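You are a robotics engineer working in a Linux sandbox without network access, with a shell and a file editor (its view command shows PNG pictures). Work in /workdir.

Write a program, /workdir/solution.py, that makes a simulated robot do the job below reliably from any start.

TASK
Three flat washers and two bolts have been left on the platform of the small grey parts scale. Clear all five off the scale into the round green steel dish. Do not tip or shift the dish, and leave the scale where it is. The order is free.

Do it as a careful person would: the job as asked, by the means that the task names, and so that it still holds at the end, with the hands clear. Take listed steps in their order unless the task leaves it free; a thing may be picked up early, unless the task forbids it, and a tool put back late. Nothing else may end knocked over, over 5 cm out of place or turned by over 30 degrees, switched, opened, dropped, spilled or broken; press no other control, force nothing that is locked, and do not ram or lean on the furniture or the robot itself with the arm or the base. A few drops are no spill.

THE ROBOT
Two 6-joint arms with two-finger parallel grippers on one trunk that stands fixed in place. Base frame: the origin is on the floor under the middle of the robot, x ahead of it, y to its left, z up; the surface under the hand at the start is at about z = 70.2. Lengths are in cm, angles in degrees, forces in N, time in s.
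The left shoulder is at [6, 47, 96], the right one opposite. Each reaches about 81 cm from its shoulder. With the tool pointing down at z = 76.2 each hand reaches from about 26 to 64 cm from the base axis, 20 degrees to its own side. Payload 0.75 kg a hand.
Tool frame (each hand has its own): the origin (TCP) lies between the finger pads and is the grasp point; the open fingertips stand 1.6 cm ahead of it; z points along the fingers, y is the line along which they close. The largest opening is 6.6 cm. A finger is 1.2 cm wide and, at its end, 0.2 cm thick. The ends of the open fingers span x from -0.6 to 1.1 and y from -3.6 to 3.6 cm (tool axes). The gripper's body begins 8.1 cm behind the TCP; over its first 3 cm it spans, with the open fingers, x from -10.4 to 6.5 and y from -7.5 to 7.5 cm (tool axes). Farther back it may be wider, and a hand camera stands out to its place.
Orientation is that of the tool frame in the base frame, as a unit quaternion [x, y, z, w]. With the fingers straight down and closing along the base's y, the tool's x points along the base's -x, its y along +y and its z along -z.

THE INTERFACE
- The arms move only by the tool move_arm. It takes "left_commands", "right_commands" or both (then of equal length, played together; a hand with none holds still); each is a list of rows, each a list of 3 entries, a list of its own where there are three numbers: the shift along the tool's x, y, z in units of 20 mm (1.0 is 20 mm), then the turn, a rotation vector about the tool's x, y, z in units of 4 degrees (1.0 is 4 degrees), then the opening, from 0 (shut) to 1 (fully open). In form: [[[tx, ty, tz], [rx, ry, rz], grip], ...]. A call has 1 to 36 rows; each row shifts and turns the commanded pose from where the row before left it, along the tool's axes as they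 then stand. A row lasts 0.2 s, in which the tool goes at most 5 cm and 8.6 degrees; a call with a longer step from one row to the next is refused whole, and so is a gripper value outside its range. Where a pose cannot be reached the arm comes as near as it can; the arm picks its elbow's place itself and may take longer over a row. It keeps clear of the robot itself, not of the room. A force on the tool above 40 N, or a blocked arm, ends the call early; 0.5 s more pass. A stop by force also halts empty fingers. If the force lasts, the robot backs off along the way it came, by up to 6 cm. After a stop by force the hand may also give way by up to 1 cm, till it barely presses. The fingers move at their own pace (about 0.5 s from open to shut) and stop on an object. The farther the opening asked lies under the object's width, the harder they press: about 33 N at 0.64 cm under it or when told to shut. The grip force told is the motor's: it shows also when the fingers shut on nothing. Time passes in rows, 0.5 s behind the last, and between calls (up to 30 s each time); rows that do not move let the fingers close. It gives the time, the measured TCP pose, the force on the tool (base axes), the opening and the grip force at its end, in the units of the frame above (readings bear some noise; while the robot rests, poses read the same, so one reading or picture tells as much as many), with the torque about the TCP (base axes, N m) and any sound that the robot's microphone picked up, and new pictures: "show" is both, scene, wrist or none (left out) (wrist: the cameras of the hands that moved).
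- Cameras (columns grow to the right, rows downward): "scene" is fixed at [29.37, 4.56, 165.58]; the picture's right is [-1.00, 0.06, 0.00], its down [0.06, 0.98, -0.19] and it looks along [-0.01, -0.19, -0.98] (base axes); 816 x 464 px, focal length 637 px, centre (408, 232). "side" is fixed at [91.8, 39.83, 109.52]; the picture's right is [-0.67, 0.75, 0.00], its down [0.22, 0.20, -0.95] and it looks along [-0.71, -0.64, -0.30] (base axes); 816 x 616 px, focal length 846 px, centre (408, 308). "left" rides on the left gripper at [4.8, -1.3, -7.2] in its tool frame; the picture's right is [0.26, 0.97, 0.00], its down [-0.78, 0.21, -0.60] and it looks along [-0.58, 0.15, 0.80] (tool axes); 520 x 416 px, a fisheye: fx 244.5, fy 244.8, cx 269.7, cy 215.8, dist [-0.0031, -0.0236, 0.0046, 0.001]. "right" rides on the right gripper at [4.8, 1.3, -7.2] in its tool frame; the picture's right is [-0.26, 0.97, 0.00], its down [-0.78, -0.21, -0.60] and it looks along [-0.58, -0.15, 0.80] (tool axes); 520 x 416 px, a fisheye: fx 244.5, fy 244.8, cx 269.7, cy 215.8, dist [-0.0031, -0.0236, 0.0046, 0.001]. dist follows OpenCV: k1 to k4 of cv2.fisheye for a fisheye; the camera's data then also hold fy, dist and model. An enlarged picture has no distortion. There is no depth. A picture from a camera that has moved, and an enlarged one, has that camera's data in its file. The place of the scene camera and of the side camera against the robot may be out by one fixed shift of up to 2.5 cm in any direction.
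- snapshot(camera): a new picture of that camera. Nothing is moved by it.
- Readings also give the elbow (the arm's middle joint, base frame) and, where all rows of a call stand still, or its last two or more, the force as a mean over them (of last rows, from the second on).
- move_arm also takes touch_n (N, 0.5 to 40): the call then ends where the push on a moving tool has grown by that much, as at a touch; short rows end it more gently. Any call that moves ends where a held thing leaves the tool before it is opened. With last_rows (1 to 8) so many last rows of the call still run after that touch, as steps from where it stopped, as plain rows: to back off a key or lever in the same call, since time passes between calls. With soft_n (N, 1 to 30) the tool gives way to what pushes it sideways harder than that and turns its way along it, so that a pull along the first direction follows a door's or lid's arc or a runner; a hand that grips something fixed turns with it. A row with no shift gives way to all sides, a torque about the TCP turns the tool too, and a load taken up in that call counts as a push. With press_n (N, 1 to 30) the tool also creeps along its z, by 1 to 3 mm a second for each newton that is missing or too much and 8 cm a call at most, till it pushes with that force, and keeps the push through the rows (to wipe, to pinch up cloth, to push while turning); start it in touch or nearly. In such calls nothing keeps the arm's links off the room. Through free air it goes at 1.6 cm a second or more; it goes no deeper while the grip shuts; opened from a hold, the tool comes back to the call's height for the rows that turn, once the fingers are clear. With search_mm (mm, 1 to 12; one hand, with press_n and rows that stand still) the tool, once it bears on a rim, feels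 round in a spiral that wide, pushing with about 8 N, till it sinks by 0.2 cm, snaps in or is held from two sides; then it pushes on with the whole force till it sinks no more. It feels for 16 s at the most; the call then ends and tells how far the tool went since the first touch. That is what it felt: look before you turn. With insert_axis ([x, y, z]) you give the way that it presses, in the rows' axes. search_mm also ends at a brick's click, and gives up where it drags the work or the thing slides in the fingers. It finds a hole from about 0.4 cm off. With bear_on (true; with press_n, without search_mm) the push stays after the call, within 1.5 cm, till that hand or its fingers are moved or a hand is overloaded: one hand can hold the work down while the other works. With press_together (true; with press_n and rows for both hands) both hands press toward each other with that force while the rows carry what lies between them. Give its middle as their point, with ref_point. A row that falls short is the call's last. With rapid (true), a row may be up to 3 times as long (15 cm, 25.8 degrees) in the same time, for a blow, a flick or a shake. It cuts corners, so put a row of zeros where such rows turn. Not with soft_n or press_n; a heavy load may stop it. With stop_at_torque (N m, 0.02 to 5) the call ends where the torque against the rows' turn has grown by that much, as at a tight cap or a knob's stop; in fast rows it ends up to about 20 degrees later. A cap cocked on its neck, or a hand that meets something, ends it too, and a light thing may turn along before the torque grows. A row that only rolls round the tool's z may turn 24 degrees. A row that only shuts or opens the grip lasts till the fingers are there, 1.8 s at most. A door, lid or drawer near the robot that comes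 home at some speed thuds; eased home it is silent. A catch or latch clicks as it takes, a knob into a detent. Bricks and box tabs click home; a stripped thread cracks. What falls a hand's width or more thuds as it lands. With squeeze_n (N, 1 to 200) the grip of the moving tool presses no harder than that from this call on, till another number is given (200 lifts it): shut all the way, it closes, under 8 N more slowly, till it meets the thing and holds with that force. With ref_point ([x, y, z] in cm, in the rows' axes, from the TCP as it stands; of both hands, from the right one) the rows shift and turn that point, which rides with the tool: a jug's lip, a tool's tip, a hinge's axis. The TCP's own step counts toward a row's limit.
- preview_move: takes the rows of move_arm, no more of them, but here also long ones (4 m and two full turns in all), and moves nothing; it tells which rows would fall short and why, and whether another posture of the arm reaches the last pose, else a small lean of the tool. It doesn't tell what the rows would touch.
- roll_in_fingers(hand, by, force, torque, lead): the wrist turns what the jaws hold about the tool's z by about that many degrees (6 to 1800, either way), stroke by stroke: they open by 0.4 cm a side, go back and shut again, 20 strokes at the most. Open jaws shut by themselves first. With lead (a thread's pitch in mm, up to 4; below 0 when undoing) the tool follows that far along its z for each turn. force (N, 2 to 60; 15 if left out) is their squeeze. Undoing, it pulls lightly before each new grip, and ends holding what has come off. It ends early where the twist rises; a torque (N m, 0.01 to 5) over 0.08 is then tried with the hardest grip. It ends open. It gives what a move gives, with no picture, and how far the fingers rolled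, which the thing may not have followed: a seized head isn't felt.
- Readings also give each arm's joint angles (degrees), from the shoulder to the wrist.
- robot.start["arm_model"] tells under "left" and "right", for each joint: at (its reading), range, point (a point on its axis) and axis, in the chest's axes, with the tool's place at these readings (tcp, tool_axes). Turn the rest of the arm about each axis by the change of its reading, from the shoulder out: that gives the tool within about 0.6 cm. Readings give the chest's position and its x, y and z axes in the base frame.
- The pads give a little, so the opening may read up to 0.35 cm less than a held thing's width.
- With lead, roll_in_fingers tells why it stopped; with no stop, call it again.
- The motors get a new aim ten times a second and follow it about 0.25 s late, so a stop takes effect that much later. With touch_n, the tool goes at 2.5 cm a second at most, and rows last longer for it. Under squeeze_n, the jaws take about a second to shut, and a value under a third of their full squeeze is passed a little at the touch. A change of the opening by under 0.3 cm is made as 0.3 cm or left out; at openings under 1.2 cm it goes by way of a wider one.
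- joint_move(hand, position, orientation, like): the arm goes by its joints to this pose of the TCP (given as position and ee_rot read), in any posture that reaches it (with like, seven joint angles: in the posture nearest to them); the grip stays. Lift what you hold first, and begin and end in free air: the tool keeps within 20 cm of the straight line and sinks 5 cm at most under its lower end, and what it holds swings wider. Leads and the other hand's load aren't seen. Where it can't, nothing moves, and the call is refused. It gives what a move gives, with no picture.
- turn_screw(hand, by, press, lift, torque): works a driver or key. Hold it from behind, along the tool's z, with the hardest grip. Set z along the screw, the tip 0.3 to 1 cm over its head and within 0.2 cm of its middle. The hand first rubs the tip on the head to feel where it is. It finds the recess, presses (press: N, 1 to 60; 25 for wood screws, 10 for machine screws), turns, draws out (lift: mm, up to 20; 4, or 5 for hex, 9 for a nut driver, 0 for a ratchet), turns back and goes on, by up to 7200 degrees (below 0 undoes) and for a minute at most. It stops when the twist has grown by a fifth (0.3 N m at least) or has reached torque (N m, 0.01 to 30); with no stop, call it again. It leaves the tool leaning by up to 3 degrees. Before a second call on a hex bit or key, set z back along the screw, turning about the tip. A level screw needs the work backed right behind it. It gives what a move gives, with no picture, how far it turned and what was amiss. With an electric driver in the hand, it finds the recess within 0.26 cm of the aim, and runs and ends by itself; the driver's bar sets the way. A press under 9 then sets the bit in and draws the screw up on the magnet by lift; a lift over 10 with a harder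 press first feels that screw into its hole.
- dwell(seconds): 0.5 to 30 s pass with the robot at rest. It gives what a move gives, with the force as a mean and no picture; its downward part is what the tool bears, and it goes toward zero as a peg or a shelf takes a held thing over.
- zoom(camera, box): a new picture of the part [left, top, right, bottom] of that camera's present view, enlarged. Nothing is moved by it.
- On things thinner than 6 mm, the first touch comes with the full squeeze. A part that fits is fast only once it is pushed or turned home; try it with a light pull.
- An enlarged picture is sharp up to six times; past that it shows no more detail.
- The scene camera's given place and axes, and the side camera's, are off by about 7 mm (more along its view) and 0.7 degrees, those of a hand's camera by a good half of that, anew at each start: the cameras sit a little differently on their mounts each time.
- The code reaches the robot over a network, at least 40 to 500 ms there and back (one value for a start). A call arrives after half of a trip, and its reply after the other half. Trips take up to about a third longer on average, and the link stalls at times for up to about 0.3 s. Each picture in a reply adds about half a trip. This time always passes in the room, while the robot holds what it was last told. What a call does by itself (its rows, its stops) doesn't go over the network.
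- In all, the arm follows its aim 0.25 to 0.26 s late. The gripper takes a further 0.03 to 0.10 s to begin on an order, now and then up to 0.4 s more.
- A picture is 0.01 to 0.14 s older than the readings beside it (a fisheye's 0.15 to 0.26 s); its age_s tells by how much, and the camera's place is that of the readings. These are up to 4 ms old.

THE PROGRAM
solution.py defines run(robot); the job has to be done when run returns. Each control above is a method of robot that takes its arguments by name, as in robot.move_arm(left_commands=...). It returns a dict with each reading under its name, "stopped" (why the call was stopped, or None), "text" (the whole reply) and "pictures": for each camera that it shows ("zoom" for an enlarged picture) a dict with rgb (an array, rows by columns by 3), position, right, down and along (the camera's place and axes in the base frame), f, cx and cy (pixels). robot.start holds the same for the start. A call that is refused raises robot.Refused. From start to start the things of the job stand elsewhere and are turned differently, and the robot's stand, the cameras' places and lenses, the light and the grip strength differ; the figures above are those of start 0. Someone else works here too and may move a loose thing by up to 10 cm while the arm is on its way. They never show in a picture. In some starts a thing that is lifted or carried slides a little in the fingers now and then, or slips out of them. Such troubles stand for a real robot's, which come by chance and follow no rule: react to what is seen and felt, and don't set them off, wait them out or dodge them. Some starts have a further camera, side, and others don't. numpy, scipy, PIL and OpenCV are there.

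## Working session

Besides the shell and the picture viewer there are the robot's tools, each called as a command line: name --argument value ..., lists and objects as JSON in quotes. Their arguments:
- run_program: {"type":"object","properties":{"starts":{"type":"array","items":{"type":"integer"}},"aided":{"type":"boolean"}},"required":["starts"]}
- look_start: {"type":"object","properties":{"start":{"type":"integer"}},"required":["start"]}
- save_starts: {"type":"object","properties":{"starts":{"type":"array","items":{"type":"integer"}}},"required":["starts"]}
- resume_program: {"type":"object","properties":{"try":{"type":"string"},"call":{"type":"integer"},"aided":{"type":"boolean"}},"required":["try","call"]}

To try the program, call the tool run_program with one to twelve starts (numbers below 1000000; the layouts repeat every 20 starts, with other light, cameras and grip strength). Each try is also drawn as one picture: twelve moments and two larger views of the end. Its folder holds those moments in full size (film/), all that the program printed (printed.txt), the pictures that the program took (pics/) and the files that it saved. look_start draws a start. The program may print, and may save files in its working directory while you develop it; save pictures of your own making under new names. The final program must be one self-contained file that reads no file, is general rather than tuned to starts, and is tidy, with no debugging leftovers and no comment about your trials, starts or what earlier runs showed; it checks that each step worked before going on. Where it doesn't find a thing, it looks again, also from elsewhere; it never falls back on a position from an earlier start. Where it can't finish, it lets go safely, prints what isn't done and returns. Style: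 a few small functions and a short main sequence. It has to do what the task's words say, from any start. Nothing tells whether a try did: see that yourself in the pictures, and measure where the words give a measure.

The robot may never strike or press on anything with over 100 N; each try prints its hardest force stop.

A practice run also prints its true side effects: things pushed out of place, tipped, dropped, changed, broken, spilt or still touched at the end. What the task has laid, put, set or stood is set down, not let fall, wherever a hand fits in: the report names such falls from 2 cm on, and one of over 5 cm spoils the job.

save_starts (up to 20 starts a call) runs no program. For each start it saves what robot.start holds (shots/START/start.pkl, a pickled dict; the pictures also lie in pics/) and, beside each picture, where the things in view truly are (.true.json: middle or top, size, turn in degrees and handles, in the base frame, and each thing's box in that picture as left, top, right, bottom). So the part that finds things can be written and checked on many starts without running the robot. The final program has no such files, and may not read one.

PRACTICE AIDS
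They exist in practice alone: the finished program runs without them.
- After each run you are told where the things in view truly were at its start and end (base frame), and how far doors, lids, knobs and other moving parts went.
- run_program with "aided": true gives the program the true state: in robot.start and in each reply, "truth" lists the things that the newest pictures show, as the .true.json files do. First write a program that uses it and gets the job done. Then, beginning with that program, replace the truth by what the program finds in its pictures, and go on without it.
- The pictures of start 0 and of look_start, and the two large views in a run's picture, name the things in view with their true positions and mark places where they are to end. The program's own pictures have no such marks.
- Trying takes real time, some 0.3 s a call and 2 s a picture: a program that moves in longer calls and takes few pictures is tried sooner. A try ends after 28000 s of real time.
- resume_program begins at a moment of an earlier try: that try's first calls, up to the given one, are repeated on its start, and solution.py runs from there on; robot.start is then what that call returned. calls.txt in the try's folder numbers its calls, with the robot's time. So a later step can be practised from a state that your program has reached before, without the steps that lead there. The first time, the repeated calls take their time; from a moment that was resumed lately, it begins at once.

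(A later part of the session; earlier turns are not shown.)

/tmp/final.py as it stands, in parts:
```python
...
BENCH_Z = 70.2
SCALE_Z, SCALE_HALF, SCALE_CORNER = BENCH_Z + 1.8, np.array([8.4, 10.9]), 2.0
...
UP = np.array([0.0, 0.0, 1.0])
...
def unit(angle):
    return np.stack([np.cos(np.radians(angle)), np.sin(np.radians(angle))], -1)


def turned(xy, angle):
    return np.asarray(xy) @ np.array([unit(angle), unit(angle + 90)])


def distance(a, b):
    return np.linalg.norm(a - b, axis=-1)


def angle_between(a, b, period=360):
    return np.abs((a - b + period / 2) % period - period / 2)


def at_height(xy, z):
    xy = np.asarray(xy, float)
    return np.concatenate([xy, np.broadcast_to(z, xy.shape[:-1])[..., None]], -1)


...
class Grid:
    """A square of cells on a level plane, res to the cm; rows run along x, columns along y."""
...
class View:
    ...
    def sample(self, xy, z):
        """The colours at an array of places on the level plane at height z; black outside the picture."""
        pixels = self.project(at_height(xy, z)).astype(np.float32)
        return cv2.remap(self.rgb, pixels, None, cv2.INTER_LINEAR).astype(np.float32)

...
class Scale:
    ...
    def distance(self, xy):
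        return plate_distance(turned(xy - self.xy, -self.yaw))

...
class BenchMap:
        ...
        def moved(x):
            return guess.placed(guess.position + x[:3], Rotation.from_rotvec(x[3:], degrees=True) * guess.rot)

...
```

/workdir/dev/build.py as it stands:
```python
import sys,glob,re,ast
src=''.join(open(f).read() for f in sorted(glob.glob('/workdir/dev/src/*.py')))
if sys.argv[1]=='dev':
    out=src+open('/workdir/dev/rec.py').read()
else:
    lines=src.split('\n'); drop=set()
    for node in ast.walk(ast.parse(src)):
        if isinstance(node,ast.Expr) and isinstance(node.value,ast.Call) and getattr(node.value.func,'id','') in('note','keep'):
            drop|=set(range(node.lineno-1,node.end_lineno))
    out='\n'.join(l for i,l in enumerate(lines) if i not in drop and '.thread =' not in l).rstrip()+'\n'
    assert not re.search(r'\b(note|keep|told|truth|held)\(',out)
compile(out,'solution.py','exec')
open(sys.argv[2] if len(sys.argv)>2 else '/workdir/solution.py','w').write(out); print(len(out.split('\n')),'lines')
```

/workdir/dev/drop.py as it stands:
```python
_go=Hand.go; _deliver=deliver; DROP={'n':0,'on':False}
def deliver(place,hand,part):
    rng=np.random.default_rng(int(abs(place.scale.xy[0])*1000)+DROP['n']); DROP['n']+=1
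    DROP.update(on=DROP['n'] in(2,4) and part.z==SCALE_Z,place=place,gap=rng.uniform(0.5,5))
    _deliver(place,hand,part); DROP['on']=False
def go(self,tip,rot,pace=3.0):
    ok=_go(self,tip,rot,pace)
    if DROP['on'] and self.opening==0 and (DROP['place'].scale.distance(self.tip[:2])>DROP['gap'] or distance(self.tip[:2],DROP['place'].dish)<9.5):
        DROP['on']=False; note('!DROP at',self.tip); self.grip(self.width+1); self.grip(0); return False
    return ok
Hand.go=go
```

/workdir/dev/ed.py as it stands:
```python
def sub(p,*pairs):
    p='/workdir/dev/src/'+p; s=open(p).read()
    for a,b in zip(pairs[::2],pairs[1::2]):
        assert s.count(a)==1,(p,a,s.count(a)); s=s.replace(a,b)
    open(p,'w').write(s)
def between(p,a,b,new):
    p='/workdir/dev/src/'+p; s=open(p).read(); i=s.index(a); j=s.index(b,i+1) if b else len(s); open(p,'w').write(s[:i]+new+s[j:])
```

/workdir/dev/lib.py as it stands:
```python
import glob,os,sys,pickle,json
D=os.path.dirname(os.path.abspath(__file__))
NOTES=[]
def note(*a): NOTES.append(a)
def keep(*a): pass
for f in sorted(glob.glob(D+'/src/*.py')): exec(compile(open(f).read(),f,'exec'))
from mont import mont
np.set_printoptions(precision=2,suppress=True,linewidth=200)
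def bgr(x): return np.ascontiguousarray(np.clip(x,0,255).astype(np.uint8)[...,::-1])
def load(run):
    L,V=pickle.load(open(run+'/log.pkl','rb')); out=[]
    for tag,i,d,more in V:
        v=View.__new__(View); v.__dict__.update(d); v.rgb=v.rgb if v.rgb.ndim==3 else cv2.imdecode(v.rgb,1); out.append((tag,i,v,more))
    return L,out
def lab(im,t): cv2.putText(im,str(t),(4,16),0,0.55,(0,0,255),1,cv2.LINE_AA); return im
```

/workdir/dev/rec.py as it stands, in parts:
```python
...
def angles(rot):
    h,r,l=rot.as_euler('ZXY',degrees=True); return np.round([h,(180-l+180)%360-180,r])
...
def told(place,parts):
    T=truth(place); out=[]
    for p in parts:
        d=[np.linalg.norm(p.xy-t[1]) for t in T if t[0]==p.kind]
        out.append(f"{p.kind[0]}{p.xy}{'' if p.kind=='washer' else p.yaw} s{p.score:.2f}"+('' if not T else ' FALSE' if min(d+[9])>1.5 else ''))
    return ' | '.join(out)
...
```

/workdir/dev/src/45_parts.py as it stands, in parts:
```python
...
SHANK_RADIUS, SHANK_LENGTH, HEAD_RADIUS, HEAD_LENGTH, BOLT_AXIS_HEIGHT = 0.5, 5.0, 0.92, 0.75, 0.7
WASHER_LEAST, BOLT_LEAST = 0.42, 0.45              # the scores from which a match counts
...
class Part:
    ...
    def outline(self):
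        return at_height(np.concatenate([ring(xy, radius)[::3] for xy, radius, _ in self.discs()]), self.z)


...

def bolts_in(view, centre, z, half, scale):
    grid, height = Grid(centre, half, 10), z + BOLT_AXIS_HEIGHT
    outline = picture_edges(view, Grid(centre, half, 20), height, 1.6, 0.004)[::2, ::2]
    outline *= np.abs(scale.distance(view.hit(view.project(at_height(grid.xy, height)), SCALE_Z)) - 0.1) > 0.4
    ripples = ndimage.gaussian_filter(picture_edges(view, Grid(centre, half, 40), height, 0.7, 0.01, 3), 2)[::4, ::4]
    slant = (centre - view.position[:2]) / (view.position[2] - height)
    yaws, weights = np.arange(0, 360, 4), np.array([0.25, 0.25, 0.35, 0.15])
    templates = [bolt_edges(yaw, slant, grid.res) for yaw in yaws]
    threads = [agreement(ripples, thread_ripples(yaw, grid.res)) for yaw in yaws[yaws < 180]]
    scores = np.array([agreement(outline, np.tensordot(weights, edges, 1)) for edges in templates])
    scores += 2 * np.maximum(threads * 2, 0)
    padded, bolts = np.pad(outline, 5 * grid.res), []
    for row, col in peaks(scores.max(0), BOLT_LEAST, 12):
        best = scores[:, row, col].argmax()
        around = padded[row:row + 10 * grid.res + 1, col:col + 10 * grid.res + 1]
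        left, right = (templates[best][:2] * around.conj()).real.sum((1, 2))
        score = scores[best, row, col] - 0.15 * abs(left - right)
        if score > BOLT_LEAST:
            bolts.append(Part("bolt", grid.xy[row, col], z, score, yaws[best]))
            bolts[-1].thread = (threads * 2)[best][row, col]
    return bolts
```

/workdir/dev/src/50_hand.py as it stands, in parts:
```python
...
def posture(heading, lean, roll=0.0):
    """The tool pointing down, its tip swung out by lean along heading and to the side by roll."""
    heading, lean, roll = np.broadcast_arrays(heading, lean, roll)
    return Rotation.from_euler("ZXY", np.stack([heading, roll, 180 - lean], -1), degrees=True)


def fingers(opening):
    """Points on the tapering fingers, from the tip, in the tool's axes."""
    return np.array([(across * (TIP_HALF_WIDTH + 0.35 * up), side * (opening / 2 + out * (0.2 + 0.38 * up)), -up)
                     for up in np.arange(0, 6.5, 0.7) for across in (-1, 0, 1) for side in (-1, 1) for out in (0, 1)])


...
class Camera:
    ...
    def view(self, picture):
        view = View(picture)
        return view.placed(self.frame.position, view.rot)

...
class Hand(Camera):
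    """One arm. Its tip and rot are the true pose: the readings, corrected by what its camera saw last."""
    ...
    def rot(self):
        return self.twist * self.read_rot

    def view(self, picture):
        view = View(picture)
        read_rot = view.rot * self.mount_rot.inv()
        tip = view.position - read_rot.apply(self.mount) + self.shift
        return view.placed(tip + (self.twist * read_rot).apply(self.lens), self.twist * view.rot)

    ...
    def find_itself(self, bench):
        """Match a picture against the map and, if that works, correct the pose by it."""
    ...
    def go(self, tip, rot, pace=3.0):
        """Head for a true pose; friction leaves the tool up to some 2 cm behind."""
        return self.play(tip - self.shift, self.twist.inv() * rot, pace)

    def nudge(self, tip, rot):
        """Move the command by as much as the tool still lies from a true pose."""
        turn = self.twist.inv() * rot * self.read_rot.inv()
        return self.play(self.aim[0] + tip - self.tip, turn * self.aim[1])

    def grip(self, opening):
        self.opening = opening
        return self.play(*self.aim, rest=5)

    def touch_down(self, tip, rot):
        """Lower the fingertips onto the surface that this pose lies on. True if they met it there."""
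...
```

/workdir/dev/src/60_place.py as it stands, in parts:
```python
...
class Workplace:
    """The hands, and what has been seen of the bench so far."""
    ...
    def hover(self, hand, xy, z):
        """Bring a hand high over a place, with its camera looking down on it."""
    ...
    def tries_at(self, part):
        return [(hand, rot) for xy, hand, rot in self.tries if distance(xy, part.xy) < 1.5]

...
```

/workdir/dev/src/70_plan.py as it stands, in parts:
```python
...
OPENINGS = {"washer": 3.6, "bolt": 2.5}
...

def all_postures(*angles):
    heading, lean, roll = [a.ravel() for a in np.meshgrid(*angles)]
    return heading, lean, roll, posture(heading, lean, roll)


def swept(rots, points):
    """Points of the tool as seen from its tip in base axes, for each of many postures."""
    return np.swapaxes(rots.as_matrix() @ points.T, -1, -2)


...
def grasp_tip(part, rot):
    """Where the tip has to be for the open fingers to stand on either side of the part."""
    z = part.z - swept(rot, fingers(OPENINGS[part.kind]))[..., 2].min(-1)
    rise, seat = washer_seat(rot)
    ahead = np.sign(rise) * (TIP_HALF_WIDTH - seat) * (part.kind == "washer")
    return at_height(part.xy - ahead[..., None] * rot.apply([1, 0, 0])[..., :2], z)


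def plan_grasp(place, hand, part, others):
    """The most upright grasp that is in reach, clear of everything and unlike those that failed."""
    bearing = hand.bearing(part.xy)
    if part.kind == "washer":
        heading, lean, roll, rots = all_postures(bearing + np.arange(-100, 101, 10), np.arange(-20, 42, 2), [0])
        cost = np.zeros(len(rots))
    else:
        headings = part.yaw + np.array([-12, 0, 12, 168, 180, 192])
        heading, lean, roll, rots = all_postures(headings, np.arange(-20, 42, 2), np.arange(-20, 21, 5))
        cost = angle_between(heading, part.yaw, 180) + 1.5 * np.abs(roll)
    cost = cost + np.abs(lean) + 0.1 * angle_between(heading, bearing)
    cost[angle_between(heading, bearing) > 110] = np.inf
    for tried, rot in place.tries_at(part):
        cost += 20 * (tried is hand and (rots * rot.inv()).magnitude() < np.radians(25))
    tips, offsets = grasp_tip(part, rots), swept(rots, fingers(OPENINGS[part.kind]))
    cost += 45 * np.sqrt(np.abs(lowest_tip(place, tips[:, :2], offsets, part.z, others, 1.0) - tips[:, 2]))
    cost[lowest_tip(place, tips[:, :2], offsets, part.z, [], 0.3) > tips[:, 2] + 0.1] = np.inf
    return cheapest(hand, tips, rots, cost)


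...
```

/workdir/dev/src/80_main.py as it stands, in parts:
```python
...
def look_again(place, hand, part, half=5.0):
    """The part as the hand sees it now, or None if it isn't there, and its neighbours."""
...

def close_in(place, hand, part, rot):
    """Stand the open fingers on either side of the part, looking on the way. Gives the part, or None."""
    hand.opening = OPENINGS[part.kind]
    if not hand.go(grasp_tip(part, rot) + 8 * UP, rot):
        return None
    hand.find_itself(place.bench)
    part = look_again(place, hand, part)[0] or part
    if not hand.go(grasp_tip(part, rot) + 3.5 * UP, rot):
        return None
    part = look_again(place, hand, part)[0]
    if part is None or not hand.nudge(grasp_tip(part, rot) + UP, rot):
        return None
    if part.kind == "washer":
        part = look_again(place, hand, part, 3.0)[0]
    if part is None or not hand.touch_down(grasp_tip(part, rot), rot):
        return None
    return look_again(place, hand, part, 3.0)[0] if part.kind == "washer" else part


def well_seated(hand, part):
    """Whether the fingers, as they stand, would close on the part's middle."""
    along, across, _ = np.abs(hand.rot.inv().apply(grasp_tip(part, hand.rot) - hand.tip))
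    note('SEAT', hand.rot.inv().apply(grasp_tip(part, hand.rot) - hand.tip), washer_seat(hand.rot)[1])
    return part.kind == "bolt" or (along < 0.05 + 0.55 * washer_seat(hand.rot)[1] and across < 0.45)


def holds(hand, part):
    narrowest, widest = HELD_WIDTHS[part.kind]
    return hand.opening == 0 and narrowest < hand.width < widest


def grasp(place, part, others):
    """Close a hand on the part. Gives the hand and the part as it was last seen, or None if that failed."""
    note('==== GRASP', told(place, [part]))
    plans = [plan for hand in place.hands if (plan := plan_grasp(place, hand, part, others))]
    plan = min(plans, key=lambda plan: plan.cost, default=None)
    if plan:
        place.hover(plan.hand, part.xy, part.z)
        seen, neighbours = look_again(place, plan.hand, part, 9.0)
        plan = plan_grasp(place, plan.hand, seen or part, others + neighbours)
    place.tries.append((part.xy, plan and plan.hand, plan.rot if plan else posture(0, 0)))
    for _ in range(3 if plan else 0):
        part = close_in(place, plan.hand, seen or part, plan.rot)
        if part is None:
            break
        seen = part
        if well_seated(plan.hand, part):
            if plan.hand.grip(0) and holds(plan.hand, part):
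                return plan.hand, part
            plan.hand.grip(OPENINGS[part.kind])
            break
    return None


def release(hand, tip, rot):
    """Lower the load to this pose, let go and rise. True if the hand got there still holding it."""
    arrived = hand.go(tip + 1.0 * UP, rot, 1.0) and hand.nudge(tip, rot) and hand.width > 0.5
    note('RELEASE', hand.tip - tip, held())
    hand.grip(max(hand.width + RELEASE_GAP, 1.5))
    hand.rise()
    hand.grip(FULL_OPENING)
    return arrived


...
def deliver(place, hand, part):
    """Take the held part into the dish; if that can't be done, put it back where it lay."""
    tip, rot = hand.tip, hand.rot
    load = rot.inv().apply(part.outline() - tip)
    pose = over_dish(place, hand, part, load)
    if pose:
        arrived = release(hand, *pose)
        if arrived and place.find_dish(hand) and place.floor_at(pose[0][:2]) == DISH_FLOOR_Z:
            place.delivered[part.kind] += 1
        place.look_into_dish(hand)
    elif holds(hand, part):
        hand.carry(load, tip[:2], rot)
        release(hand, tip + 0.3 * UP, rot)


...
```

```bash
cd /workdir/dev; python3 - <<'EOF'
from ed import *
sub('45_parts.py','''def bolts_in(view''','''def looks_brown(view, bolt):
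    """Whether a match is warmer in colour than what lies beside it, as stains and gouges are and steel isn't."""
    patch = Grid((0, 0), 2.4, 5).xy
    warmth = np.log(view.sample(bolt.xy + turned(patch, bolt.yaw), bolt.z + BOLT_AXIS_HEIGHT) + 8) @ [1, 0, -1]
    across = np.abs(patch[..., 1])
    return np.median(warmth[across < 0.35]) > np.median(warmth[across > 1.1]) + 0.11


def bolts_in(view''','''        if score > BOLT_LEAST:
            bolts.append(Part("bolt", grid.xy[row, col], z, score, yaws[best]))
            bolts[-1].thread = (threads * 2)[best][row, col]
    return bolts
''','''        bolts.append(Part("bolt", grid.xy[row, col], z, score, yaws[best]))
        bolts[-1].thread = (threads * 2)[best][row, col]
    return [bolt for bolt in bolts if bolt.score > BOLT_LEAST and not looks_brown(view, bolt)]
''')
between('70_plan.py','def all_postures','def swept','''def all_postures(*choices):
    """Every combination of headings, leans, rolls and further choices, followed by their postures."""
    columns = [column.ravel() for column in np.meshgrid(*choices)]
    return *columns, posture(*columns[:3])


''')
between('70_plan.py','def plan_grasp','    for tried, rot','''def plan_grasp(place, hand, part, others):
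    """The most upright grasp that is in reach, clear of everything and unlike those that failed."""
    bearing, leans = hand.bearing(part.xy), np.arange(-20, 42, 2)
    if part.kind == "washer":
        heading, lean, roll, aside, rots = all_postures(bearing + np.arange(-100, 101, 10), leans, [0], [0])
        cost = np.zeros(len(rots))
    else:
        headings = part.yaw + np.array([-10, 0, 10, 170, 180, 190])
        heading, lean, roll, aside, rots = all_postures(headings, leans, np.arange(-24, 25, 6), [-0.5, 0, 0.5])
        cost = 1.5 * angle_between(heading, part.yaw, 180) + 1.5 * np.abs(roll) + 40 * np.abs(aside)
    cost = cost + np.abs(lean) + 0.1 * angle_between(heading, bearing)
    cost[angle_between(heading, bearing) > 110] = np.inf
''')
sub('70_plan.py',"    tips, offsets = grasp_tip(part, rots), swept(rots, fingers(OPENINGS[part.kind]))\n",
"    tips = grasp_tip(part, rots) + at_height(aside[:, None] * unit(heading + 90), 0)\n    offsets = swept(rots, fingers(OPENINGS[part.kind]))\n",
"[], 0.3) > tips","[], 0.2) > tips")
between('80_main.py','def close_in','def well_seated','''def check_washer(place, hand, part):
    """A last look from close by: the washer, as it was if the fingers hide it, or None if it has moved."""
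    if part.kind != "washer":
        return part
    found, others = look_again(place, hand, part, 3.0)
    return found if found or others else part


def close_in(place, hand, part, rot, aside):
    """Stand the open fingers on either side of the part, looking on the way. Gives the part, or None."""
    hand.opening = OPENINGS[part.kind]
    if not hand.go(grasp_tip(part, rot) + aside + 8 * UP, rot):
        return None
    hand.find_itself(place.bench)
    part = look_again(place, hand, part)[0] or part
    if not hand.go(grasp_tip(part, rot) + aside + 3.5 * UP, rot):
        return None
    part = look_again(place, hand, part)[0]
    if part is None or not hand.nudge(grasp_tip(part, rot) + aside + UP, rot):
        return None
    part = check_washer(place, hand, part)
    if part is None or not hand.touch_down(grasp_tip(part, rot) + aside, rot):
        return None
    return check_washer(place, hand, part)


''')
between('80_main.py','def grasp(','def release','''def choose_grasp(place, part, others):
    """The better hand's plan, made anew after a look from above, and the part as seen then."""
    plans = [plan for hand in place.hands if (plan := plan_grasp(place, hand, part, others))]
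    if not plans:
        return None, part
    hand = min(plans, key=lambda plan: plan.cost).hand
    place.hover(hand, part.xy, part.z)
    seen, neighbours = look_again(place, hand, part, 9.0)
    return plan_grasp(place, hand, seen or part, others + neighbours), seen or part


def grasp(place, part, others):
    """Close a hand on the part. Gives the hand and the part as it was last seen, or None if that failed."""
    note('==== GRASP', told(place, [part]))
    plan, part = choose_grasp(place, part, others)
    place.tries.append((part.xy, plan))
    if plan is None:
        return None
    hand, aside = plan.hand, plan.tip - grasp_tip(part, plan.rot)
    for _ in range(3):
        part = close_in(place, hand, part, plan.rot, aside)
        if part is None:
            break
        if well_seated(hand, part):
            if hand.grip(0) and holds(hand, part):
                return hand, part
            hand.grip(OPENINGS[part.kind])
            break
    return None


''')
sub('80_main.py',"    load = rot.inv().apply(part.outline() - tip)\n","    load = rot.inv().apply(part.outline() - tip)\n    load[:, 1] -= load[:, 1].mean()               # the jaws have centred it\n")
sub('60_place.py',"return [(hand, rot) for xy, hand, rot in self.tries if distance(xy, part.xy) < 1.5]","return [plan for xy, plan in self.tries if distance(xy, part.xy) < 1.5]")
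sub('70_plan.py','''    for tried, rot in place.tries_at(part):
        cost += 20 * (tried is hand and (rots * rot.inv()).magnitude() < np.radians(25))
''','''    for tried in place.tries_at(part):
        if tried and tried.hand is hand:
            cost += 20 * ((rots * tried.rot.inv()).magnitude() < np.radians(25))
''')
EOF
cat > t_plan.py <<'EOF'
from lib import *
import lib,time
class R:
    def __init__(s,n): s.start=pickle.load(open(f'../shots/{n}/start.pkl','rb'))
    def preview_move(s,**k): return {'text':''}
lib.angles=lambda r:np.round(r.as_euler('ZXY',degrees=True))
def mk(run,n):
    L,V=load(run); m=[x for x in V if x[0]=='parts'][-1][3]
    pl=Workplace.__new__(Workplace); r=R(n); pl.hands=[Hand(r,'left'),Hand(r,'right')]; pl.scale=Scale(*m[3]); pl.dish=[x[1] for x in m[5] if x[0]=='washer dish'][0]; pl.tries=[]; pl.in_dish=[]
    return pl
def show(pl,p,oth):
    for h in pl.hands:
        t=time.time(); P=plan_grasp(pl,h,p,oth)
        print(h.name,P and (lib.angles(P.rot),P.tip-grasp_tip(p,P.rot),round(P.cost,1)),round(time.time()-t,2),'edge',pl.scale.distance(p.xy))
pl=mk('../runs/011_start13',13); show(pl,Part('bolt',np.array([40.3,0.57]),BENCH_Z,1,60),[])
pl=mk('../runs/010_start9',9); show(pl,Part('bolt',np.array([56.17,-0.66]),SCALE_Z,1,16),[Part('bolt',np.array([53.8,-4.0]),SCALE_Z,1,22)])
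pl=mk('../runs/010_start11',11); show(pl,Part('bolt',np.array([46.74,-10.5]),SCALE_Z,1,32),[Part('bolt',np.array([49.2,-7.5]),SCALE_Z,1,20)])
EOF
python3 t_plan.py
```

```text
left (array([-120.,   24., -180.]), array([-0.43,  0.25,  0.  ]), np.float64(90.0)) 0.18 edge 1.032393456469558
right (array([ 60., -24., 170.]), array([-0.43,  0.25,  0.  ]), np.float64(84.0)) 0.15 edge 1.032393456469558
left (array([  6., -24., 154.]), array([0., 0., 0.]), np.float64(82.0)) 0.28 edge -5.092098506083868
right (array([ 16.,   6., 146.]), array([-0.14,  0.48,  0.  ]), np.float64(75.9)) 0.2 edge -5.092098506083868
left None 0.22 edge -6.868770265955919
right (array([ 32.,   0., 180.]), array([0., 0., 0.]), np.float64(61.4)) 0.23 edge -6.868770265955919
```

```bash
cd /workdir/dev; python3 build.py dev
```

```text
1056 lines
```

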